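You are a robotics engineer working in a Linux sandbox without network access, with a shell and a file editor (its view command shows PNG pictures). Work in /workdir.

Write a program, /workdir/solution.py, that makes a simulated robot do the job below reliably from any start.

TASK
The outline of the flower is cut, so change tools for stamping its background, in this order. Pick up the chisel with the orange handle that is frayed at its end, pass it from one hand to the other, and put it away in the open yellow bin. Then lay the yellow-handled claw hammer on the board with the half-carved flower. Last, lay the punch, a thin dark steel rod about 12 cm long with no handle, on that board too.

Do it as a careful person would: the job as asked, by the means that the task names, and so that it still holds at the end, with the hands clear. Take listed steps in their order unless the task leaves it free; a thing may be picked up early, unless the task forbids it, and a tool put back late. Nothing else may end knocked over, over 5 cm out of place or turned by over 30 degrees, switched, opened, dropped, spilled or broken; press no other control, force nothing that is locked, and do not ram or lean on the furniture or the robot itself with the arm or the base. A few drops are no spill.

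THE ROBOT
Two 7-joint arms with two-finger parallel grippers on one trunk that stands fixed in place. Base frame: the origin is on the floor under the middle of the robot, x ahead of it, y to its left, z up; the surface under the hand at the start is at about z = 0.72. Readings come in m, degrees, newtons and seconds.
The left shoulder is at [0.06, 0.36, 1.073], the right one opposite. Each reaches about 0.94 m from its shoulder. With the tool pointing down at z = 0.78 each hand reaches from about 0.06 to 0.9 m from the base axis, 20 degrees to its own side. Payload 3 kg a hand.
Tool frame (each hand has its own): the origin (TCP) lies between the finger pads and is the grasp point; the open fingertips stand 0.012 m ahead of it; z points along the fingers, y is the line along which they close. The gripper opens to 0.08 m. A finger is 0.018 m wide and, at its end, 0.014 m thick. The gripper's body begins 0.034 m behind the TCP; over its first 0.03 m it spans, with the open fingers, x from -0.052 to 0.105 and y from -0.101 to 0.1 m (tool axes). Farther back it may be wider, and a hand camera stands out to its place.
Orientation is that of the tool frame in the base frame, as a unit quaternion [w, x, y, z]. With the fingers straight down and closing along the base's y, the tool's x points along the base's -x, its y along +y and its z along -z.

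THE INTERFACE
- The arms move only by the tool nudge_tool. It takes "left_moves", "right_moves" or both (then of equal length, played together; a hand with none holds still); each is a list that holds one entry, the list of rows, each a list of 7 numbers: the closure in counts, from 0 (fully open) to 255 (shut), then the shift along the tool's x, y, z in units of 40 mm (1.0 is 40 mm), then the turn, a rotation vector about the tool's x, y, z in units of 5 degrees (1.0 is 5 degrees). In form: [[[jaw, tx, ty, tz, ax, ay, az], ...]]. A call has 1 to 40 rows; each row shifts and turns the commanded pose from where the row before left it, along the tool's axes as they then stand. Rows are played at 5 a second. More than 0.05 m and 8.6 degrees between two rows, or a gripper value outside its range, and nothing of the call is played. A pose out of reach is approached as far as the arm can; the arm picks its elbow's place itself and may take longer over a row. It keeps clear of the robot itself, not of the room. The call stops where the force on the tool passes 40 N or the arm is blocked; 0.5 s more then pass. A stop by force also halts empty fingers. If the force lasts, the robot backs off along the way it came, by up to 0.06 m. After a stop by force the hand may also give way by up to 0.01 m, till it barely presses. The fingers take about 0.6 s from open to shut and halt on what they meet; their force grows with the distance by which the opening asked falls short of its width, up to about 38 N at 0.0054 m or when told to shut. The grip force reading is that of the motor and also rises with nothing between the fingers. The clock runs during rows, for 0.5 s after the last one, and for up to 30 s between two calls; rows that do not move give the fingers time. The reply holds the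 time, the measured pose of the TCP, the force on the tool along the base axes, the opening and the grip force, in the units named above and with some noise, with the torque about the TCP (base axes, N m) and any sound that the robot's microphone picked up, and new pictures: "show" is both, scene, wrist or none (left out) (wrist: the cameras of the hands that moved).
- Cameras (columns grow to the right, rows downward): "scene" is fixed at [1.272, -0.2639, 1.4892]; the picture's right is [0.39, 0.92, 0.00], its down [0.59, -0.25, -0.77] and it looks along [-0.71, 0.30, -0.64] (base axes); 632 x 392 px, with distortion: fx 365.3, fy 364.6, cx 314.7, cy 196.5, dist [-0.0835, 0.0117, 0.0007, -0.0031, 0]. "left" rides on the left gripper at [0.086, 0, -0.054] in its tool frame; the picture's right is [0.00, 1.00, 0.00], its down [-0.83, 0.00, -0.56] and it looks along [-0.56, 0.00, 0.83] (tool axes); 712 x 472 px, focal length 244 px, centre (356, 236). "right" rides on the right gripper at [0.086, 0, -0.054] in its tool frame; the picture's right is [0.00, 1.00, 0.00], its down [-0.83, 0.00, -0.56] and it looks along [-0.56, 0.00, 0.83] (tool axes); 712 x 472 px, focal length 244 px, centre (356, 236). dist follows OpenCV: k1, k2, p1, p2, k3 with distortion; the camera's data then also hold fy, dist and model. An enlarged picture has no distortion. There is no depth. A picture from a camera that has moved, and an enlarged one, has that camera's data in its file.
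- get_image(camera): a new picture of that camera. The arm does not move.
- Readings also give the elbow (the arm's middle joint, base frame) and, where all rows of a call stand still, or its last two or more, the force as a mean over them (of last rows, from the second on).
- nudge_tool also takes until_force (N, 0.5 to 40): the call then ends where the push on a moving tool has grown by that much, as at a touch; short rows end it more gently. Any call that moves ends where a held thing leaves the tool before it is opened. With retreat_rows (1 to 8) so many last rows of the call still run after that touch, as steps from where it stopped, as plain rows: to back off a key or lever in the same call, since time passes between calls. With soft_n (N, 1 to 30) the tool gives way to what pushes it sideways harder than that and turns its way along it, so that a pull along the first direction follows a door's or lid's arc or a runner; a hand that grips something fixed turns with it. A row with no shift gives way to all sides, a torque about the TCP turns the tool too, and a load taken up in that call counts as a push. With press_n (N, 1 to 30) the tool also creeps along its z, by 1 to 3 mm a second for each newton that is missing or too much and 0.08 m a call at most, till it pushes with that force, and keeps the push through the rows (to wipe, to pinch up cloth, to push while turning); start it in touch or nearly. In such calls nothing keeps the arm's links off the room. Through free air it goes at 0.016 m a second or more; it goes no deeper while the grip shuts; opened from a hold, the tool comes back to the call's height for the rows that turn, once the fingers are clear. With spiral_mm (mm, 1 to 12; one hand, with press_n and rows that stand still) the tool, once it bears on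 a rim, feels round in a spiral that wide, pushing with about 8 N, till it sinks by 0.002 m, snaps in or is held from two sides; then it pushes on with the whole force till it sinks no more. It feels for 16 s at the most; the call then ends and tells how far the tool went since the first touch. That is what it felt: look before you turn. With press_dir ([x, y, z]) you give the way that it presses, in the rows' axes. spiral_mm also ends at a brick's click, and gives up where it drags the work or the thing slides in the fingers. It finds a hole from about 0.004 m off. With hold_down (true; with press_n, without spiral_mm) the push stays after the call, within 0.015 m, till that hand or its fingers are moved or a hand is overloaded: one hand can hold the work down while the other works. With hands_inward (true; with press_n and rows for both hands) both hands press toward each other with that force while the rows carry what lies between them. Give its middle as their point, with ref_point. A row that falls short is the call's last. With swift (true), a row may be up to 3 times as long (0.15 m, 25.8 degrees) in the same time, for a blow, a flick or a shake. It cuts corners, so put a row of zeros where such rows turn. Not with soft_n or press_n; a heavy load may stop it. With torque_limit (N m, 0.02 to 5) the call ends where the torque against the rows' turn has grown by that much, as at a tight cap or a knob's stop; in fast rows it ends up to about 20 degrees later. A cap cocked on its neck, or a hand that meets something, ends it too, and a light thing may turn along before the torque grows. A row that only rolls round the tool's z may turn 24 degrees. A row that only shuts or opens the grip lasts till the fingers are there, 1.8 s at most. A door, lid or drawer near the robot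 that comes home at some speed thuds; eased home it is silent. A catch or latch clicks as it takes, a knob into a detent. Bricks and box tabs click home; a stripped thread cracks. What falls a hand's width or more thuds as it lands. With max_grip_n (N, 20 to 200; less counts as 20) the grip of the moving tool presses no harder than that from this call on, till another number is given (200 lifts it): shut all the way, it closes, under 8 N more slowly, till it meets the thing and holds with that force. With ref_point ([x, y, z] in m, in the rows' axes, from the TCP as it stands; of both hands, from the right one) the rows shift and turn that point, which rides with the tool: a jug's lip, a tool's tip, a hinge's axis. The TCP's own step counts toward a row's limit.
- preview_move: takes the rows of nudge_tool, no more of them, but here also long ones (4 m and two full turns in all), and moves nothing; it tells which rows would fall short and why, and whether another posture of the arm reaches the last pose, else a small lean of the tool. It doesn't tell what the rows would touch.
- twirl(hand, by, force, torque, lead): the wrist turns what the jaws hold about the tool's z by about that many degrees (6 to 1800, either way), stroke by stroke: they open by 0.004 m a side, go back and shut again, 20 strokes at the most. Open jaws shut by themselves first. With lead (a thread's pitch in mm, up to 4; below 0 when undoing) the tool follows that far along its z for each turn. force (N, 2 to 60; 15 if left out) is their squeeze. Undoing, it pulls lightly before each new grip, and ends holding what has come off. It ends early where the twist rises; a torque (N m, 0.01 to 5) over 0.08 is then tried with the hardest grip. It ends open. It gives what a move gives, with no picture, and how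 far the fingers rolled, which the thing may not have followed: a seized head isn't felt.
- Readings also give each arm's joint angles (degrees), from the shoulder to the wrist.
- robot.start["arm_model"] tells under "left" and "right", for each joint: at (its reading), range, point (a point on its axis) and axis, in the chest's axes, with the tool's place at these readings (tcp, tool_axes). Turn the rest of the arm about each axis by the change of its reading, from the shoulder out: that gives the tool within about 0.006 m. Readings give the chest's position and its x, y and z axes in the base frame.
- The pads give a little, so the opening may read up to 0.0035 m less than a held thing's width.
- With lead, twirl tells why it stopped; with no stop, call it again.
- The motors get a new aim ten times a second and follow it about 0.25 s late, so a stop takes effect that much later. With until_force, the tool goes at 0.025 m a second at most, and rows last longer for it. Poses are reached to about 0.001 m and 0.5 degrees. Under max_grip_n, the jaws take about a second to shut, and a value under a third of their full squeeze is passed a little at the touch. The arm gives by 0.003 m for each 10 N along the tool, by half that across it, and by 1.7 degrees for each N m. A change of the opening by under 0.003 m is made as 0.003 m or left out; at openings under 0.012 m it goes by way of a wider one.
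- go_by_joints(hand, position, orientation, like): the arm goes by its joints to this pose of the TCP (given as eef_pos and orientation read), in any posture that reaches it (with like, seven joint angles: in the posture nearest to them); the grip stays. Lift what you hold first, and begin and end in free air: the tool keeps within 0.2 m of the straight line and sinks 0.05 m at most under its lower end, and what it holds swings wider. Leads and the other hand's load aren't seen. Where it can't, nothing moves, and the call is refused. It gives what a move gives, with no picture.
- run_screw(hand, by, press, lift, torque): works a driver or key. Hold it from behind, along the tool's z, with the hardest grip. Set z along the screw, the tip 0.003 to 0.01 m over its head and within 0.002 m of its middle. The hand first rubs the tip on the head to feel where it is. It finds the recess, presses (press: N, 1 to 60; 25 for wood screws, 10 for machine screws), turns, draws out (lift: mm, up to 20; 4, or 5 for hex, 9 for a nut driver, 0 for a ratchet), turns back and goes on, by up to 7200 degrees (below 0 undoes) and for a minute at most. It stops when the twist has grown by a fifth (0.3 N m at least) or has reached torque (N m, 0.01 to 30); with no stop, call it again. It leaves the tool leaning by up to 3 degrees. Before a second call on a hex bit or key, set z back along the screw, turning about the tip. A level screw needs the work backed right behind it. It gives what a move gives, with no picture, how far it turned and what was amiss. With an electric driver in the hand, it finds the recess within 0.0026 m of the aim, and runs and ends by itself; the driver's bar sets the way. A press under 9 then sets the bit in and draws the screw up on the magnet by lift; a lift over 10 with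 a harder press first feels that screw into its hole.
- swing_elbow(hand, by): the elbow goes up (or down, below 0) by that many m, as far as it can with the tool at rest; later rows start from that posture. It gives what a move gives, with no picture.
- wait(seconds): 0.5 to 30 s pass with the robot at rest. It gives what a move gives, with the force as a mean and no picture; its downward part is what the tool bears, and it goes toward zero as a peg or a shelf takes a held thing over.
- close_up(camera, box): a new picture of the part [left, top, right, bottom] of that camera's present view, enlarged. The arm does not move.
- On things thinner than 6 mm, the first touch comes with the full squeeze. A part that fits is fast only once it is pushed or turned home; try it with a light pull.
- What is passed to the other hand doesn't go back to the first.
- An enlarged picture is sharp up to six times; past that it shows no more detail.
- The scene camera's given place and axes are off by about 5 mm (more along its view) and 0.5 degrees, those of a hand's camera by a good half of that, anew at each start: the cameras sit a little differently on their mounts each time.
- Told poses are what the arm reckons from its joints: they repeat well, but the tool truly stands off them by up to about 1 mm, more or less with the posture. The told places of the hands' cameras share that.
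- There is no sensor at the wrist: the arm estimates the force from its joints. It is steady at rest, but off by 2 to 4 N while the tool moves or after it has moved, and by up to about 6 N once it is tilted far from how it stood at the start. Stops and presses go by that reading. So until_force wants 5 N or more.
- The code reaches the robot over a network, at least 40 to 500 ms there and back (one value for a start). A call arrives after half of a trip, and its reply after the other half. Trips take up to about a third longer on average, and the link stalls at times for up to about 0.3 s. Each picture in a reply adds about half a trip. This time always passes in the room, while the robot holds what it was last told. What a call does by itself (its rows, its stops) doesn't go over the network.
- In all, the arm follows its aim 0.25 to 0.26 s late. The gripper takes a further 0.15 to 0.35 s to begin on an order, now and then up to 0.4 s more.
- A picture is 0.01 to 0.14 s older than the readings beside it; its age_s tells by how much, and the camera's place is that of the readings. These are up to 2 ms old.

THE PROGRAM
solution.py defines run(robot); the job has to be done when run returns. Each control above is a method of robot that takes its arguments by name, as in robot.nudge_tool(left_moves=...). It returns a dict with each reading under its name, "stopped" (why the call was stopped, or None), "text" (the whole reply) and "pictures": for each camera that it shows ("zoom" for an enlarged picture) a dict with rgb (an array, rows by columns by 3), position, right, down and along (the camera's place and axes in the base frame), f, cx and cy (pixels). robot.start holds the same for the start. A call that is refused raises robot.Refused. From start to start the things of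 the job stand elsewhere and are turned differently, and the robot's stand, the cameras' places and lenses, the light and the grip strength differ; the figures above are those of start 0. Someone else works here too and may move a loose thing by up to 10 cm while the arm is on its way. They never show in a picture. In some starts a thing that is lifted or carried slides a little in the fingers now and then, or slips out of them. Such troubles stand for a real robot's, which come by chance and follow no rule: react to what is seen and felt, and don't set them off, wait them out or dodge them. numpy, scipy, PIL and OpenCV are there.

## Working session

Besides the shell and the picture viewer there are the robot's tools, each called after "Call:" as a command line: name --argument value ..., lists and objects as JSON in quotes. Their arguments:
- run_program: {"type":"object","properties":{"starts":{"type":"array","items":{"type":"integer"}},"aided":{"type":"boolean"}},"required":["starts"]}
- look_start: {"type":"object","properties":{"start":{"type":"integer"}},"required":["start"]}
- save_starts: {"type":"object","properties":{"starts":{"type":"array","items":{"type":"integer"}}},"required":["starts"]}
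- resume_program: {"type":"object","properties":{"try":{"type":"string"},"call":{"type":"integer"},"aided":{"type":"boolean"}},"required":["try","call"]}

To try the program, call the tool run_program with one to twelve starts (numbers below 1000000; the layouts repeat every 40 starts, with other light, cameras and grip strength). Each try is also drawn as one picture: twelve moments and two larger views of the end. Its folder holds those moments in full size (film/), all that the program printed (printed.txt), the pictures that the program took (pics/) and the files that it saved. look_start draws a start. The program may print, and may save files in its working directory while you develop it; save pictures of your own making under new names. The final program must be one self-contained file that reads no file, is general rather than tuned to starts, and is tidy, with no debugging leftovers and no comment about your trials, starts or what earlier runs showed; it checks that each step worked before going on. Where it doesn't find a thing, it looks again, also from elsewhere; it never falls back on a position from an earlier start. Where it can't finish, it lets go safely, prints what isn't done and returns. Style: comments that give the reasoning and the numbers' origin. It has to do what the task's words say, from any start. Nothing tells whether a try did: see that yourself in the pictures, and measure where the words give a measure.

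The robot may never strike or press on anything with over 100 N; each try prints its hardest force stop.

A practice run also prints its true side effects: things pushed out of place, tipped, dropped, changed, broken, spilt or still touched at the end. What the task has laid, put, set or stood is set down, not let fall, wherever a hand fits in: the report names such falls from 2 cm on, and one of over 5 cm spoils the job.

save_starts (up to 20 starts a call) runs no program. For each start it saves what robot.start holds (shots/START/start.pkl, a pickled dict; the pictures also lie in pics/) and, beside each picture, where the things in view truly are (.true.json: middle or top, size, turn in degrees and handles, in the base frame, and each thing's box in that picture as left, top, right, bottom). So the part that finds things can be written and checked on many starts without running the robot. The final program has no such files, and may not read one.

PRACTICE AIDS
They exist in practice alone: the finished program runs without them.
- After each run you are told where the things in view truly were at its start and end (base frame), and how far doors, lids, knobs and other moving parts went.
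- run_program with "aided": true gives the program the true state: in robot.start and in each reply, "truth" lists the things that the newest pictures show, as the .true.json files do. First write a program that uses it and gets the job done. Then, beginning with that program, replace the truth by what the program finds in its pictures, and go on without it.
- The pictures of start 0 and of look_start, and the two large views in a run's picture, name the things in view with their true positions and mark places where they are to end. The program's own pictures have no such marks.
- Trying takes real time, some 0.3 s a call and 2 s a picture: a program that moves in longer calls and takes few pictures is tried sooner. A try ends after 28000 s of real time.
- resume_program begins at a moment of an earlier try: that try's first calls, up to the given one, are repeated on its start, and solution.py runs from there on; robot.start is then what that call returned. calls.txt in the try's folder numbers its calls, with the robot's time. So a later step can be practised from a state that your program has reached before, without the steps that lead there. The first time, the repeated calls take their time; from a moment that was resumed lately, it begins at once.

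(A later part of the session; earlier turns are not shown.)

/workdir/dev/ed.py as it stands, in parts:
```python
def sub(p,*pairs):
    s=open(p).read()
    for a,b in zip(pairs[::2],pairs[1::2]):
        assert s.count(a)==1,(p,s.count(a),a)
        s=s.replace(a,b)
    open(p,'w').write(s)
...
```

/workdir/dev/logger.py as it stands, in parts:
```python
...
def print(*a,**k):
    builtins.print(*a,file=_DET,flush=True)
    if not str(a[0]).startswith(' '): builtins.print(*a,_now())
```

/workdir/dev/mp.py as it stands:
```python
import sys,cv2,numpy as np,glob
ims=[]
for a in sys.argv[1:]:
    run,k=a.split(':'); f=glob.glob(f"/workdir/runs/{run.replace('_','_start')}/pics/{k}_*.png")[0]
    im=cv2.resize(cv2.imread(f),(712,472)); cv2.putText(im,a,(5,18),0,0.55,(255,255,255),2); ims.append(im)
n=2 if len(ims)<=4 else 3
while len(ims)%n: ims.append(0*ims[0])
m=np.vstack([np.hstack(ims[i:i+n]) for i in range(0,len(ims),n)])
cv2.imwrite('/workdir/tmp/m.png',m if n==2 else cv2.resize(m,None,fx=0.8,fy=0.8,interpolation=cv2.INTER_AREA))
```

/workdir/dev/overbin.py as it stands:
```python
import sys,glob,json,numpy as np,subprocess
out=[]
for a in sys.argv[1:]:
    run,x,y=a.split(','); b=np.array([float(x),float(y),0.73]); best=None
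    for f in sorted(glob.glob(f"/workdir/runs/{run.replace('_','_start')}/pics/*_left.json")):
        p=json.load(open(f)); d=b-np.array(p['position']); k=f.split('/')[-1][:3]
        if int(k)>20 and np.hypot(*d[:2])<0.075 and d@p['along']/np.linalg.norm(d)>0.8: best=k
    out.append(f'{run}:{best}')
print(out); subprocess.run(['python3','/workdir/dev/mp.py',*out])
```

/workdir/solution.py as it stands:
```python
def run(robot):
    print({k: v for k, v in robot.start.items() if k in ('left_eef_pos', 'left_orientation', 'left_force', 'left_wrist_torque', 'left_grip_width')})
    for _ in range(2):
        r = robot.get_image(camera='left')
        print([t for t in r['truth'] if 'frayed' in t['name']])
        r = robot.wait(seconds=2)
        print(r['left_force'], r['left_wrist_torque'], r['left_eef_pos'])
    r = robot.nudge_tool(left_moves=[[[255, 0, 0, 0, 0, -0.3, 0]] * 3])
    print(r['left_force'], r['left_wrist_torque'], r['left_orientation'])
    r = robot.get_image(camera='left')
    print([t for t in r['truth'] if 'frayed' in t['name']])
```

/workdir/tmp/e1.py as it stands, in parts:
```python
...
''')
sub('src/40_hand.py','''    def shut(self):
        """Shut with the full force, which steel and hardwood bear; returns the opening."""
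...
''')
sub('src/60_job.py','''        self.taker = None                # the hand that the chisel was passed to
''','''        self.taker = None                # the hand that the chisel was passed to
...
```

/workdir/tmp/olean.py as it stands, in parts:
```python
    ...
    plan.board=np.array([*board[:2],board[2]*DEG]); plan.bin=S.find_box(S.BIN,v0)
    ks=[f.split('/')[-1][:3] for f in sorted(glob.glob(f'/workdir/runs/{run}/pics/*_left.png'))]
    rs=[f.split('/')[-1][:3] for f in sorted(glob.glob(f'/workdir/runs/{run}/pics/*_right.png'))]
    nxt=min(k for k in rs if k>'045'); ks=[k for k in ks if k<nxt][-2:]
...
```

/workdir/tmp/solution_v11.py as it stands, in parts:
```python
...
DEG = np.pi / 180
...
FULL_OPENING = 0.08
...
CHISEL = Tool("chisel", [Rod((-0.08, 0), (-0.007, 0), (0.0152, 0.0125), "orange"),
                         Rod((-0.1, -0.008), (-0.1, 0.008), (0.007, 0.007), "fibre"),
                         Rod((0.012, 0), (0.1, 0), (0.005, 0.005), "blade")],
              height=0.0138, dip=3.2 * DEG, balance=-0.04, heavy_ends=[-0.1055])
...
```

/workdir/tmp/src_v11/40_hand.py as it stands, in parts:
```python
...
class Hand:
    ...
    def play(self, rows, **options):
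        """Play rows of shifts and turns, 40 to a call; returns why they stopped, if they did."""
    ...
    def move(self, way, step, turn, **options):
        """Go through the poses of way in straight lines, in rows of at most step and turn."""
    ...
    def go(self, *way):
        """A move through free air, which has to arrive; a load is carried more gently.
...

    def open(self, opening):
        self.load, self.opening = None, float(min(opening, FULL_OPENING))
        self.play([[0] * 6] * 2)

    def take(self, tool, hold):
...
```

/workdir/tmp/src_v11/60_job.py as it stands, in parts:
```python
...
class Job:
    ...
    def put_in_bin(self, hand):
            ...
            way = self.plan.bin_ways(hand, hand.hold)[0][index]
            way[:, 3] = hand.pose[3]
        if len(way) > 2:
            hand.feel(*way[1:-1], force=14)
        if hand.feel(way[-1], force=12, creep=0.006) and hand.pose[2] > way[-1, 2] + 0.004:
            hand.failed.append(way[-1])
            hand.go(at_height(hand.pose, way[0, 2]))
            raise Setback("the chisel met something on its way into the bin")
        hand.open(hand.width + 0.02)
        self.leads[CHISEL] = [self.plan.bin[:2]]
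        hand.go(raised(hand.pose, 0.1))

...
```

```bash
cd /workdir && python3 - <<'E'
import sys; sys.path.insert(0,'dev')
from ed import sub
sub('src/40_hand.py', '''    def open(self, opening):
        self.load, self.opening = None, float(min(opening, FULL_OPENING))
        self.play([[0] * 6] * 2)
''', '''    def open(self, opening, way=()):
        """Set the opening, while the hand goes slowly through the poses of way."""
        self.load, self.opening = None, float(min(opening, FULL_OPENING))
        self.move(way, 0.01, 1.6 * DEG)
        self.play([[0] * 6] * 2)
''')
sub('src/60_job.py', '''        hand.open(hand.width + 0.02)
        self.leads[CHISEL] = [self.plan.bin[:2]]
''', '''        # The wrist tilts on while the fingers open, which keeps the butt bearing till they
        # have let go. Rising by 0.002 m makes up for the body's edge coming down.
        self.leads[CHISEL] = [self.plan.bin[:2]]
        hand.open(hand.width + 0.02, [hand.pose + [0, 0, 0.002, 0, -4.5 * DEG]])
''')
E
dev/build.sh && awk 'length>100' solution.py; diff tmp/solution_v11.py solution.py; cp solution.py tmp/solution_v12.py; rm -rf tmp/src_v12; cp -r src tmp/src_v12
```

```text
2000 solution.py
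1007c1007,1008
<     def open(self, opening):
---
>     def open(self, opening, way=()):
>         """Set the opening, while the hand goes slowly through the poses of way."""
1008a1010
>         self.move(way, 0.01, 1.6 * DEG)
1823c1825,1826
<         hand.open(hand.width + 0.02)
---
>         # The wrist tilts on while the fingers open, which keeps the butt bearing till they
>         # have let go. Rising by 0.002 m makes up for the body's edge coming down.
1824a1828
>         hand.open(hand.width + 0.02, [hand.pose + [0, 0, 0.002, 0, -4.5 * DEG]])
```

Call:
run_program --starts '[483,484,485,486,487,488,489,490,491,492,493,494]'

```text
start 483: the program ran to its end; ended at 257 s after 102 calls; force stops 0; side effects: none; picture: runs/059_start483/film.png
truly, at the start (base frame, m): flat chisel with the frayed handle middle [0.728, -0.325, 0.734], turned 101.0 degrees; offcut bin middle [0.516, 0.235, 0.783], turned -34.0 degrees; claw hammer middle [0.847, 0.041, 0.734], turned 102.0 degrees; half-carved flower board middle [0.543, -0.134, 0.729], turned 91.0 degrees; matting punch middle [0.866, 0.311, 0.725], turned 29.0 degrees; folded sanding pad middle [0.738, -0.219, 0.724]; pink table cover middle [0.642, -0.225, 0.699], its own corners [[1.018, -0.503, 0.595], [1.018, 0.17, 0.72], [0.397, 0.158, 0.595], [0.363, -0.537, 0.561]], 76% lying open; wrapped sweet middle [0.771, -0.048, 0.726], turned 140.0 degrees; wood chip middle [0.57, 0.395, 0.721], turned -161.0 degrees; wood chip middle [0.46, 0.405, 0.721], turned -105.0 degrees; pencil middle [0.605, 0.51, 0.724], turned 93.0 degrees
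truly, at the end (base frame, m): offcut bin middle [0.515, 0.235, 0.783], turned -35.0 degrees; claw hammer middle [0.536, -0.14, 0.752], turned 180.0 degrees; half-carved flower board middle [0.543, -0.135, 0.729], turned 91.0 degrees; matting punch middle [0.6, -0.137, 0.743], turned 90.0 degrees; practice blank middle [0.495, 0.6, 0.729], turned 92.0 degrees; pencil middle [0.605, 0.51, 0.724], turned 93.0 degrees
truly, parts that move: right bench drawer slides from 0 (shut) to 300 (open) mm: 0 at the start, 0 to 0 on the way, 0 at the end
The job is done.

start 484: the program ran to its end; ended at 261 s after 100 calls; force stops 0; side effects: none; picture: runs/059_start484/film.png
truly, at the start (base frame, m): flat chisel with the frayed handle middle [0.626, -0.325, 0.734], turned 100.0 degrees; offcut bin middle [0.419, 0.269, 0.783], turned 80.0 degrees; claw hammer middle [0.747, 0.041, 0.734], turned 102.0 degrees; half-carved flower board middle [0.457, -0.122, 0.729], turned -88.0 degrees; matting punch middle [0.897, 0.222, 0.725], turned -129.0 degrees; folded sanding pad middle [0.638, -0.219, 0.724]
truly, at the end (base frame, m): flat chisel with the frayed handle middle [0.426, 0.288, 0.736], turned 2.0 degrees; offcut bin middle [0.419, 0.269, 0.783], turned 80.0 degrees; claw hammer middle [0.462, -0.115, 0.752], turned 1.0 degrees; half-carved flower board middle [0.457, -0.122, 0.729], turned -88.0 degrees; matting punch middle [0.514, -0.116, 0.743], turned -89.0 degrees; practice blank middle [0.395, 0.6, 0.729], turned 92.0 degrees; pencil middle [0.505, 0.51, 0.724], turned 93.0 degrees; wooden mallet middle [0.7, 0.705, 0.75], turned -178.0 degrees; wood chip middle [0.36, 0.405, 0.721], turned -105.0 degrees; wood chip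 middle [0.47, 0.395, 0.721], turned -161.0 degrees
The job is done.

start 485: the program ran to its end; ended at 270 s after 99 calls; force stops 0; side effects: none; picture: runs/059_start485/film.png
truly, at the start (base frame, m): flat chisel with the frayed handle middle [0.677, -0.325, 0.734], turned 100.0 degrees; offcut bin middle [0.459, 0.217, 0.783], turned -20.0 degrees; claw hammer middle [0.797, 0.041, 0.734], turned 102.0 degrees; half-carved flower board middle [0.489, -0.192, 0.729], turned -99.0 degrees; matting punch middle [0.778, 0.303, 0.725], turned 46.0 degrees; folded sanding pad middle [0.688, -0.219, 0.724]
truly, at the end (base frame, m): offcut bin middle [0.459, 0.217, 0.783], turned -20.0 degrees; claw hammer middle [0.482, -0.194, 0.752], turned 170.0 degrees; half-carved flower board middle [0.488, -0.193, 0.729], turned -100.0 degrees; matting punch middle [0.558, -0.171, 0.743], turned -101.0 degrees; practice blank middle [0.445, 0.6, 0.729], turned 92.0 degrees; pencil middle [0.555, 0.51, 0.724], turned 93.0 degrees; wooden mallet middle [0.75, 0.705, 0.75], turned -178.0 degrees
truly, parts that move: right bench drawer slides from 0 (shut) to 300 (open) mm: 0 at the start, 0 to 0 on the way, 0 at the end
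The job is done.

start 486: the program ran to its end; ended at 276 s after 102 calls; force stops 0; side effects: none; picture: runs/059_start486/film.png
truly, at the start (base frame, m): flat chisel with the frayed handle middle [0.578, -0.275, 0.734], turned 101.0 degrees; offcut bin middle [0.581, 0.329, 0.782], turned 90.0 degrees; claw hammer middle [0.697, 0.091, 0.734], turned 102.0 degrees; half-carved flower board middle [0.357, -0.153, 0.729], turned 71.0 degrees; matting punch middle [0.815, 0.304, 0.725], turned 109.0 degrees; folded sanding pad middle [0.588, -0.169, 0.724]; pink table cover middle [0.491, -0.175, 0.699], its own corners [[0.868, -0.453, 0.595], [0.868, 0.22, 0.72], [0.247, 0.208, 0.595], [0.21, -0.477, 0.559]], 76% lying open; wrapped sweet middle [0.621, 0.002, 0.726], turned 140.0 degrees; wood chip middle [0.42, 0.445, 0.721], turned -161.0 degrees; gouge middle [0.646, 0.453, 0.732], turned -179.0 degrees
truly, at the end (base frame, m): flat chisel with the frayed handle middle [0.575, 0.313, 0.736], turned -168.0 degrees; offcut bin middle [0.581, 0.329, 0.783], turned 90.0 degrees; claw hammer middle [0.348, -0.154, 0.752], turned 159.0 degrees; half-carved flower board middle [0.357, -0.153, 0.729], turned 71.0 degrees; matting punch middle [0.409, -0.174, 0.743], turned 70.0 degrees; practice blank middle [0.345, 0.65, 0.729], turned 92.0 degrees; pencil middle [0.455, 0.56, 0.724], turned 93.0 degrees; wooden mallet middle [0.65, 0.755, 0.75], turned -178.0 degrees; diamond honing plate middle [0.67, 0.625, 0.728], turned -180.0 degrees
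truly, parts that move: right bench drawer slides from 0 (shut) to 300 (open) mm: 0 at the start, 0 to 0 on the way, 0 at the end
The job is done.

start 487: the program ran to its end; ended at 364 s after 136 calls; force stops 0; side effects: none; picture: runs/059_start487/film.png
truly, at the start (base frame, m): flat chisel with the frayed handle middle [0.677, -0.375, 0.734], turned 100.0 degrees; offcut bin middle [0.567, 0.228, 0.783], turned -82.0 degrees; claw hammer middle [0.797, -0.009, 0.734], turned 102.0 degrees; half-carved flower board middle [0.543, -0.211, 0.729], turned 90.0 degrees; matting punch middle [0.895, 0.233, 0.725], turned 94.0 degrees; folded sanding pad middle [0.688, -0.269, 0.724]
truly, at the end (base frame, m): flat chisel with the frayed handle middle [0.559, 0.21, 0.736], turned 168.0 degrees; offcut bin middle [0.567, 0.228, 0.783], turned -82.0 degrees; claw hammer middle [0.549, -0.201, 0.752], turned 0.0 degrees; half-carved flower board middle [0.542, -0.211, 0.729], turned 90.0 degrees; matting punch middle [0.601, -0.225, 0.743], turned 89.0 degrees; practice blank middle [0.445, 0.55, 0.729], turned 92.0 degrees; pencil middle [0.555, 0.46, 0.724], turned 93.0 degrees; wooden mallet middle [0.75, 0.655, 0.75], turned -178.0 degrees
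Once more: the hammer slipped out of the fingers.
Once more: the punch lay where no hand could take it.
Once more: the punch is no longer where it was.
The job is done.

start 488: the program ran to its end; ended at 290 s after 101 calls; force stops 0; side effects: none; picture: runs/059_start488/film.png
truly, at the start (base frame, m): flat chisel with the frayed handle middle [0.779, -0.375, 0.734], turned 101.0 degrees; offcut bin middle [0.575, 0.154, 0.783], turned 43.0 degrees; claw hammer middle [0.897, -0.009, 0.734], turned 102.0 degrees; half-carved flower board middle [0.529, -0.39, 0.729], turned 94.0 degrees; matting punch middle [0.823, 0.247, 0.725], turned -30.0 degrees; wood chip middle [0.62, 0.345, 0.721], turned -161.0 degrees; wood chip middle [0.51, 0.355, 0.721], turned -105.0 degrees; pencil middle [0.655, 0.46, 0.724], turned 93.0 degrees; gouge middle [0.846, 0.354, 0.732], turned -179.0 degrees
truly, at the end (base frame, m): flat chisel with the frayed handle middle [0.573, 0.137, 0.736], turned -27.0 degrees; offcut bin middle [0.575, 0.154, 0.783], turned 43.0 degrees; claw hammer middle [0.524, -0.41, 0.752], turned -177.0 degrees; half-carved flower board middle [0.53, -0.391, 0.729], turned 94.0 degrees; matting punch middle [0.461, -0.305, 0.743], turned -87.0 degrees; practice blank middle [0.545, 0.55, 0.729], turned 92.0 degrees
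truly, parts that move: left bench drawer slides from 0 (shut) to 300 (open) mm: 0 at the start, 0 to 0 on the way, 0 at the end
The job is done.

start 489: the program ran to its end; ended at 316 s after 119 calls; force stops 0; side effects: none; picture: runs/059_start489/film.png
truly, at the start (base frame, m): flat chisel with the frayed handle middle [0.778, -0.275, 0.734], turned 101.0 degrees; offcut bin middle [0.574, 0.268, 0.783], turned -148.0 degrees; claw hammer middle [0.897, 0.091, 0.734], turned 102.0 degrees; half-carved flower board middle [0.561, -0.224, 0.729], turned 67.0 degrees; matting punch middle [0.821, 0.349, 0.725], turned 180.0 degrees; pink table cover middle [0.692, -0.175, 0.699], its own corners [[1.068, -0.453, 0.595], [1.068, 0.22, 0.72], [0.448, 0.208, 0.595], [0.413, -0.486, 0.56]], 76% lying open; folded sanding pad middle [0.788, -0.169, 0.724]; wood chip middle [0.51, 0.455, 0.721], turned -105.0 degrees; wrapped sweet middle [0.821, 0.002, 0.726], turned 140.0 degrees
truly, at the end (base frame, m): flat chisel with the frayed handle middle [0.581, 0.259, 0.737], turned -77.0 degrees; offcut bin middle [0.574, 0.268, 0.783], turned -148.0 degrees; claw hammer middle [0.57, -0.217, 0.752], turned -24.0 degrees; half-carved flower board middle [0.563, -0.224, 0.729], turned 67.0 degrees; matting punch middle [0.502, -0.196, 0.743], turned 65.0 degrees; practice blank middle [0.545, 0.65, 0.729], turned 92.0 degrees; pencil middle [0.655, 0.56, 0.724], turned 93.0 degrees; wood chip middle [0.62, 0.445, 0.721], turned -161.0 degrees
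truly, parts that move: left bench drawer slides from 0 (shut) to 300 (open) mm: 0 at the start, 0 to 0 on the way, 0 at the end
Once more: the punch slipped out of the fingers.
The job is done.

start 490: the program ran to its end; ended at 928 s after 434 calls; force stops 0; side effects: none; picture: runs/059_start490/film.png
truly, at the start (base frame, m): flat chisel with the frayed handle middle [0.777, -0.325, 0.734], turned 100.0 degrees; offcut bin middle [0.58, 0.268, 0.783], turned -111.0 degrees; claw hammer middle [0.897, 0.041, 0.734], turned 102.0 degrees; half-carved flower board middle [0.582, -0.207, 0.729], turned 105.0 degrees; matting punch middle [0.943, 0.267, 0.725], turned 149.0 degrees; pink table cover middle [0.691, -0.225, 0.699], its own corners [[1.068, -0.503, 0.595], [1.068, 0.17, 0.72], [0.447, 0.158, 0.595], [0.414, -0.537, 0.561]], 76% lying open
truly, at the end (base frame, m): flat chisel with the frayed handle middle [0.573, 0.253, 0.736], turned 171.0 degrees; offcut bin middle [0.58, 0.268, 0.783], turned -110.0 degrees; claw hammer middle [0.581, -0.228, 0.752], turned -166.0 degrees; half-carved flower board middle [0.582, -0.207, 0.729], turned 105.0 degrees; matting punch middle [1.087, 0.206, 0.725], turned -175.0 degrees; practice blank middle [0.545, 0.6, 0.729], turned 92.0 degrees; wood chip middle [0.51, 0.405, 0.721], turned -105.0 degrees; pencil middle [0.655, 0.51, 0.724], turned 93.0 degrees
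Once more: the punch slipped out of the fingers.
Once more: the punch is nowhere to be seen.
Once more: the punch is nowhere to be seen.
Once more: the punch is nowhere to be seen.
Once more: the punch is nowhere to be seen.
Once more: the punch is nowhere to be seen.
Once more: the punch is nowhere to be seen.
Once more: the fingers came down on something by the punch.
Once more: the punch is nowhere to be seen.
Once more: the punch is no longer where it was.
Once more: the fingers came down on something by the punch.
Once more: the punch is nowhere to be seen.
Once more: the fingers came down on something by the punch.
Once more: the fingers came down on something by the punch.
Once more: the punch is nowhere to be seen.
Once more: the punch is nowhere to be seen.
Not done: laying the punch.

start 491: the program ran to its end; ended at 305 s after 128 calls; force stops 0; side effects: none; picture: runs/059_start491/film.png
truly, at the start (base frame, m): flat chisel with the frayed handle middle [0.727, -0.375, 0.734], turned 100.0 degrees; offcut bin middle [0.529, 0.242, 0.783], turned 89.0 degrees; claw hammer middle [0.847, -0.009, 0.734], turned 102.0 degrees; half-carved flower board middle [0.519, -0.267, 0.729], turned -107.0 degrees; matting punch middle [0.828, 0.253, 0.725], turned 172.0 degrees; pink table cover middle [0.641, -0.275, 0.699], its own corners [[1.018, -0.553, 0.595], [1.018, 0.12, 0.72], [0.397, 0.108, 0.595], [0.364, -0.587, 0.561]], 76% lying open; folded sanding pad middle [0.738, -0.269, 0.724]
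truly, at the end (base frame, m): flat chisel with the frayed handle middle [0.523, 0.224, 0.736], turned -166.0 degrees; offcut bin middle [0.529, 0.242, 0.783], turned 89.0 degrees; claw hammer middle [0.529, -0.25, 0.752], turned -18.0 degrees; half-carved flower board middle [0.519, -0.267, 0.729], turned -107.0 degrees; matting punch middle [0.581, -0.251, 0.743], turned -108.0 degrees; practice blank middle [0.495, 0.55, 0.729], turned 92.0 degrees; wood chip middle [0.645, 0.59, 0.721], turned 95.0 degrees; pencil middle [0.605, 0.46, 0.724], turned 93.0 degrees
Once more: the punch is no longer where it was.
Once more: the punch slipped out of the fingers.
The job is done.

start 492: the program ran to its end; ended at 250 s after 100 calls; force stops 0; side effects: none; picture: runs/059_start492/film.png
truly, at the start (base frame, m): flat chisel with the frayed handle middle [0.677, -0.325, 0.734], turned 100.0 degrees; offcut bin middle [0.613, 0.271, 0.783], turned 98.0 degrees; claw hammer middle [0.797, 0.041, 0.734], turned 102.0 degrees; half-carved flower board middle [0.472, -0.227, 0.729], turned -91.0 degrees; matting punch middle [0.835, 0.302, 0.725], turned -45.0 degrees; folded sanding pad middle [0.688, -0.219, 0.724]; pink table cover middle [0.592, -0.225, 0.699], its own corners [[0.968, -0.503, 0.595], [0.968, 0.17, 0.72], [0.348, 0.158, 0.595], [0.312, -0.531, 0.56]], 76% lying open; wood chip middle [0.52, 0.395, 0.721], turned -161.0 degrees; wrapped sweet middle [0.721, -0.048, 0.726], turned 140.0 degrees; wood chip middle [0.41, 0.405, 0.721], turned -105.0 degrees
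truly, at the end (base frame, m): flat chisel with the frayed handle middle [0.603, 0.256, 0.736], turned 165.0 degrees; offcut bin middle [0.612, 0.271, 0.783], turned 98.0 degrees; claw hammer middle [0.466, -0.227, 0.752], turned 178.0 degrees; half-carved flower board middle [0.472, -0.227, 0.729], turned -91.0 degrees; matting punch middle [0.531, -0.222, 0.743], turned -92.0 degrees; practice blank middle [0.445, 0.6, 0.729], turned 92.0 degrees; pencil middle [0.555, 0.51, 0.724], turned 93.0 degrees; wooden mallet middle [0.75, 0.705, 0.75], turned -178.0 degrees
truly, parts that move: left bench drawer slides from 0 (shut) to 300 (open) mm: 0 at the start, 0 to 0 on the way, 0 at the end
The job is done.

start 493: the program ran to its end; ended at 285 s after 119 calls; force stops 0; side effects: none; picture: runs/059_start493/film.png
truly, at the start (base frame, m): flat chisel with the frayed handle middle [0.726, -0.325, 0.734], turned 100.0 degrees; offcut bin middle [0.649, 0.267, 0.783], turned -90.0 degrees; claw hammer middle [0.847, 0.041, 0.734], turned 102.0 degrees; half-carved flower board middle [0.551, -0.29, 0.729], turned -81.0 degrees; matting punch middle [0.836, 0.33, 0.725], turned 24.0 degrees; wood chip middle [0.57, 0.395, 0.721], turned -161.0 degrees; wood chip middle [0.46, 0.405, 0.721], turned -105.0 degrees
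truly, at the end (base frame, m): offcut bin middle [0.65, 0.268, 0.783], turned -90.0 degrees; claw hammer middle [0.548, -0.307, 0.752], turned -172.0 degrees; half-carved flower board middle [0.55, -0.291, 0.729], turned -81.0 degrees; matting punch middle [0.598, -0.171, 0.744], turned 98.0 degrees; practice blank middle [0.495, 0.6, 0.729], turned 92.0 degrees; pencil middle [0.605, 0.51, 0.724], turned 93.0 degrees
truly, parts that move: right bench drawer slides from 0 (shut) to 300 (open) mm: 0 at the start, 0 to 0 on the way, 0 at the end
Once more: the punch is no longer where it was.
The job is done.

start 494: the program ran to its end; ended at 348 s after 139 calls; force stops 0; side effects: none; picture: runs/059_start494/film.png
truly, at the start (base frame, m): flat chisel with the frayed handle middle [0.676, -0.325, 0.734], turned 100.0 degrees; offcut bin middle [0.475, 0.202, 0.783], turned -160.0 degrees; claw hammer middle [0.797, 0.041, 0.734], turned 102.0 degrees; half-carved flower board middle [0.504, -0.173, 0.729], turned -91.0 degrees; matting punch middle [0.826, 0.286, 0.725], turned -98.0 degrees; pink table cover middle [0.592, -0.225, 0.699], its own corners [[0.968, -0.503, 0.595], [0.968, 0.17, 0.72], [0.347, 0.158, 0.595], [0.315, -0.534, 0.56]], 76% lying open
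truly, at the end (base frame, m): flat chisel with the frayed handle middle [0.468, 0.187, 0.736], turned -46.0 degrees; offcut bin middle [0.476, 0.202, 0.783], turned -159.0 degrees; claw hammer middle [0.508, -0.155, 0.752], turned -2.0 degrees; half-carved flower board middle [0.504, -0.173, 0.729], turned -91.0 degrees; matting punch middle [0.559, -0.199, 0.743], turned -91.0 degrees; practice blank middle [0.445, 0.6, 0.729], turned 92.0 degrees; pencil middle [0.555, 0.51, 0.724], turned 93.0 degrees; wooden mallet middle [0.75, 0.705, 0.75], turned -178.0 degrees
truly, parts that move: right bench drawer slides from 0 (shut) to 300 (open) mm: 0 at the start, 0 to 0 on the way, 0 at the end
Once more: the board cannot be made out.
Once more: the board cannot be made out.
Once more: the board cannot be made out.
The job is done.
```

```bash
cd /workdir && cmp solution.py tmp/solution_v12.py; ls runs/059_start490/pics | grep png | sed 's/_left.png/L/;s/_right.png/R/' | tr '\n' ' '; echo; sed -n 66,104p runs/059_start490/calls.txt | sed 's/ s nudge_tool//' | tr '\n' ';'; echo; ls runs/059_start494/pics | grep png | sed 's/_left.png/L/;s/_right.png/R/' | tr '\n' ' '; python3 dev/overbin.py 059_483,0.515,0.235 059_485,0.459,0.217 059_493,0.65,0.268
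```

```text
000L 000R 000_scene.png 002L 004L 007R 009R 013R 015R 019R 022R 028R 037R 046L 062L 064L 068L 070L 075R 078R 086R 094R 097L 099L 103L 105L 114L 116L 118L 120L 123L 125L 127L 129L 132L 134L 137L 140L 142L 144L 146L 149L 151L 153L 155L 157L 161R 163R 165R 167R 170L 172L 174R 176R 178L 181L 184L 186L 190R 192R 195L 197L 200R 202R 204R 206R 208R 210R 213R 215R 217R 219R 221R 223R 226L 228L 230L 232L 234L 236L 238L 241L 243L 245L 247L 249L 251L 253L 256L 258L 260L 262L 264L 266L 270R 272R 274R 276R 278L 280L 282L 285L 287R 289R 291L 293L 296L 298L 302R 304R 306L 308L 310R 312R 314R 316R 319R 321R 323R 325R 327R 329R 331R 333R 335L 338L 340L 342L 344L 346L 348L 350L 352L 354L 357L 359L 361L 363L 365L 367L 369L 371L 373L 375L 378L 380L 382L 384L 386L 388L 391L 393L 397L 399L 402L 404L 406L 408L 410L 412L 415L 418L 420L 424L 426L 430L 432L 434L 436L 439L 441L 445L 447L 451L 453L 457L 459L 461L 463L 465L 467L 469L 471L 473L 475L 478R 480R 
66 186.7 s get_image;67 191.7;68 195.1;69 196.7;70 198.3;71 200.1;72 201.7;73 202.0 s get_image;74 207.2;75 207.6 s get_image;76 209.6;77 210.1 s get_image;78 216.0;79 218.2;80 218.5 s get_image;81 220.1;82 220.4 s get_image;83 222.9;84 224.8;85 226.6;86 227.8;87 229.6 s wait;88 231.9;89 233.7;90 234.0 s get_image;91 236.0;92 236.3 s get_image;93 240.9;94 241.2 s get_image;95 243.2;96 243.5 s get_image;97 248.0;98 248.3 s get_image;99 250.2;100 250.5 s get_image;101 254.7;102 255.0 s get_image;103 257.1;104 257.3 s get_image;
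000L 000R 000_scene.png 002L 004L 007R 009R 012R 014R 018R 021R 027R 035R 043L 059L 061L 065L 067L 071L 073L 081L 083L 085L 088L 090L 092L 102L 104L 108L 110L 117L 119L 121L 123L 126L 135R 140L 142L 145L 148L 154L 162R 165R 167R ['059_483:061', '059_485:059', '059_493:059']
```

View /workdir/tmp/m.png

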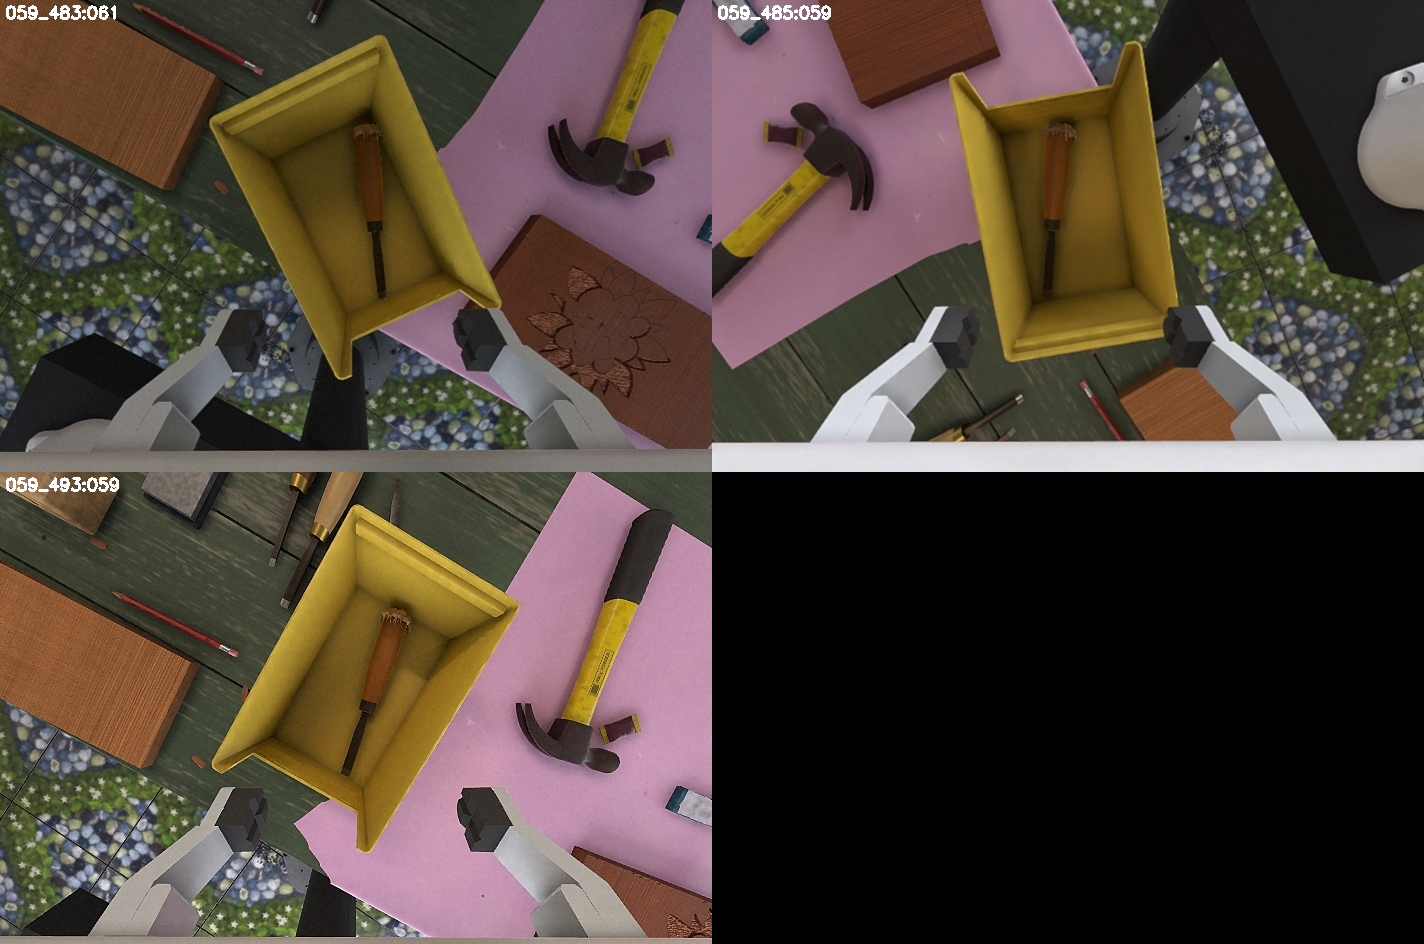

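View /workdir/runs/059_start490/film.png

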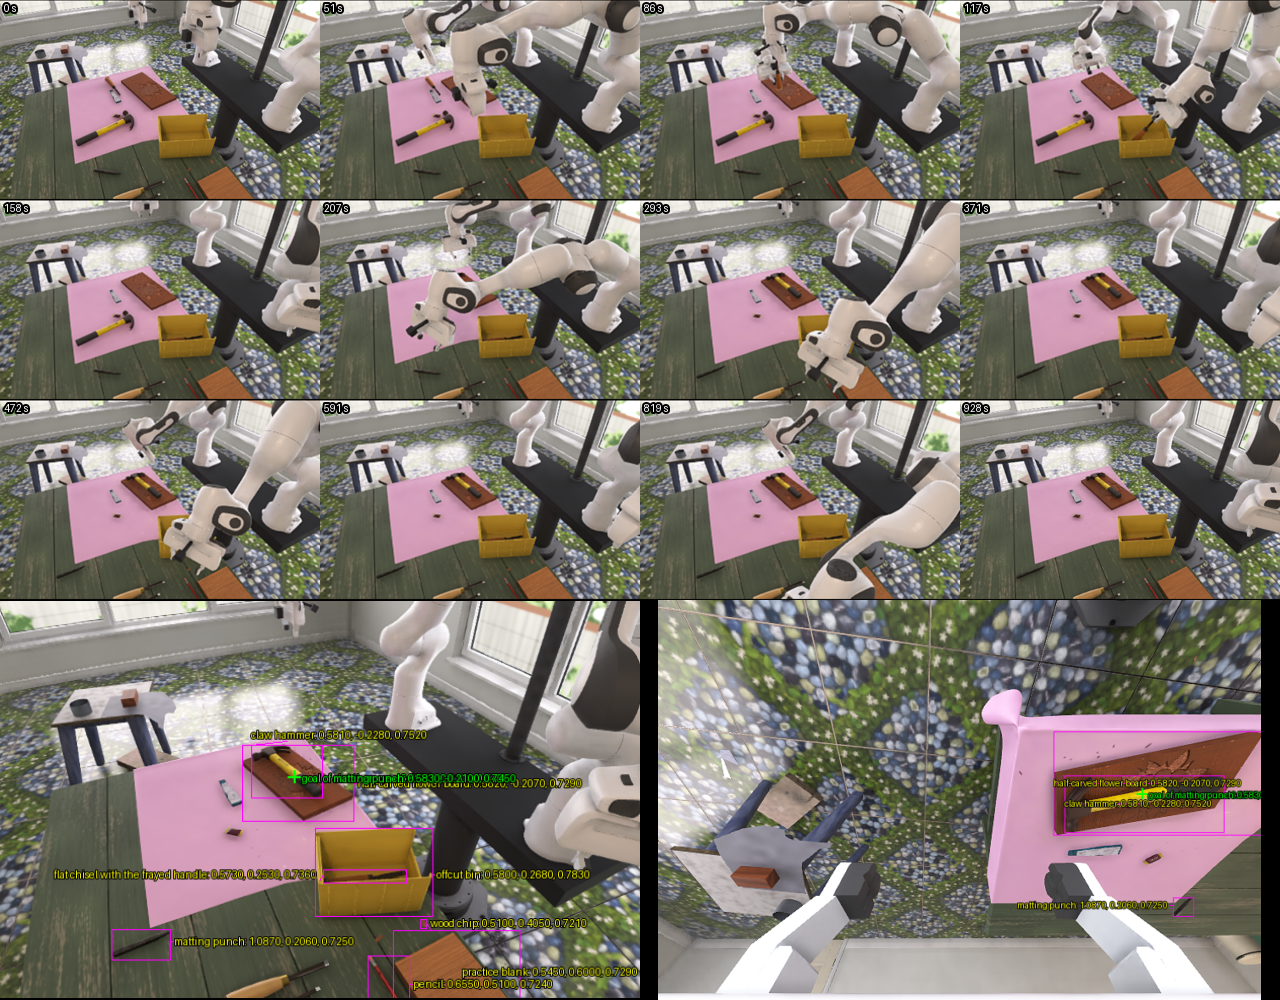

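```bash
cd /workdir && cmp solution.py tmp/solution_v12.py && echo same && wc -l solution.py && python -c "import ast;ast.parse(open('solution.py').read());print('parses')" && grep -nE "open\(|np\.load|np\.save|imwrite|imread|pickle|truth|\.save\(" solution.py; echo "--- words"; grep -niE "\b(trial|trials|start [0-9]+|earlier run|practice|debug|todo|fixme)\b" solution.py; echo "--- imports"; grep -nE "^(import|from) " solution.py; echo "--- prints"; grep -n "print(" solution.py; sed -n 1,40p solution.py
```

```text
same
2000 solution.py
parses
1007:    def open(self, opening, way=()):
1523:            hand.open(FULL_OPENING)
1627:            hand.open(getattr(options[index], "opening", FULL_OPENING))
1663:            hand.open(FULL_OPENING - 2 * drag.closing)
1719:            hand.open(grip.opening)
1748:                hand.open(hand.width + 0.014)
1769:        taker.open(FULL_OPENING)
1779:            taker.open(FULL_OPENING)
1787:        giver.open(0.06)
1828:        hand.open(hand.width + 0.02, [hand.pose + [0, 0, 0.002, 0, -4.5 * DEG]])
--- words
1967:        todo = ["putting the chisel into the bin", "laying the hammer", "laying the punch"]
1969:            return todo
1972:                return todo[1:]
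1974:                return todo[2:]
1977:        return todo[1:2]
--- imports
16:from collections import defaultdict, namedtuple
18:import cv2
19:import numpy as np
20:from scipy.spatial.transform import Rotation
--- prints
1957:                print(f"Once more: {slip}.")
1961:                print(f"Once more: {setback}.")
2000:    print(f"Not done: {', '.join(left_over)}." if left_over else "The job is done.")
"""Change tools for stamping the flower's background.

1. One hand lifts the frayed chisel by its handle, the other takes it by the
   blade and sets it into the yellow bin.
2. The claw hammer is laid on the flower board.
3. The punch is laid beside it.

A wrapped sweet lies close to the tools' way; if it gets knocked, it is put back.

Everything is found with the hand cameras by fitting the things' shapes to the
pictures. Grips and routes are chosen with a model of the arms, so that they
are in reach and clear of the bin. Each step ends with a look at its result,
and is repeated from a new look if a thing was moved or has slipped.
Lengths are in m and angles in radians.
"""
from collections import defaultdict, namedtuple

import cv2
import numpy as np
from scipy.spatial.transform import Rotation

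DEG = np.pi / 180

TABLE = 0.72            # height of the bench top, as the task gives it
REACH = 0.94            # from a shoulder, likewise
JOINT_MARGIN = 4 * DEG  # kept from the ends of the joints' ranges

# The gripper, from the robot's description.
FULL_OPENING = 0.08
TIP = 0.012             # the fingertips stand this far ahead of the TCP
PAD = 0.003             # the middle of the 0.018 m pads, ahead of the TCP
PALM = 0.034            # the body begins this far behind the TCP
CAMERA = (0.086, 0, -0.054)

# The bin and the board, as measured on them.
BIN_LENGTH, BIN_WIDTH = 0.235, 0.15
BIN_FLOOR, BIN_FRONT, BIN_RIM = TABLE + 0.004, TABLE + 0.065, TABLE + 0.125
BOARD_LENGTH, BOARD_WIDTH = 0.366, 0.176
BOARD_TOP = TABLE + 0.018
```

```bash
cd /workdir && ls -d */ && ls -d */*059* 2>/dev/null | head -20; for d in $(find . -maxdepth 3 -name printed.txt -path "*059*" | sort); do echo "== $d"; cat $d | head -20; done
```

```text
__pycache__/
dev/
pics/
runs/
shots/
src/
start0/
tmp/
runs/059_start483
runs/059_start484
runs/059_start485
runs/059_start486
runs/059_start487
runs/059_start488
runs/059_start489
runs/059_start490
runs/059_start491
runs/059_start492
runs/059_start493
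runs/059_start494
== ./runs/059_start483/printed.txt
The job is done.
== ./runs/059_start484/printed.txt
The job is done.
== ./runs/059_start485/printed.txt
The job is done.
== ./runs/059_start486/printed.txt
The job is done.
== ./runs/059_start487/printed.txt
Once more: the hammer slipped out of the fingers.
Once more: the punch lay where no hand could take it.
Once more: the punch is no longer where it was.
The job is done.
== ./runs/059_start488/printed.txt
The job is done.
== ./runs/059_start489/printed.txt
Once more: the punch slipped out of the fingers.
The job is done.
== ./runs/059_start490/printed.txt
Once more: the punch slipped out of the fingers.
Once more: the punch is nowhere to be seen.
Once more: the punch is nowhere to be seen.
Once more: the punch is nowhere to be seen.
Once more: the punch is nowhere to be seen.
Once more: the punch is nowhere to be seen.
Once more: the punch is nowhere to be seen.
Once more: the fingers came down on something by the punch.
Once more: the punch is nowhere to be seen.
Once more: the punch is no longer where it was.
Once more: the fingers came down on something by the punch.
Once more: the punch is nowhere to be seen.
Once more: the fingers came down on something by the punch.
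Once more: the fingers came down on something by the punch.
Once more: the punch is nowhere to be seen.
Once more: the punch is nowhere to be seen.
Not done: laying the punch.
== ./runs/059_start491/printed.txt
Once more: the punch is no longer where it was.
Once more: the punch slipped out of the fingers.
The job is done.
== ./runs/059_start492/printed.txt
The job is done.
== ./runs/059_start493/printed.txt
Once more: the punch is no longer where it was.
The job is done.
== ./runs/059_start494/printed.txt
Once more: the board cannot be made out.
Once more: the board cannot be made out.
Once more: the board cannot be made out.
The job is done.
```

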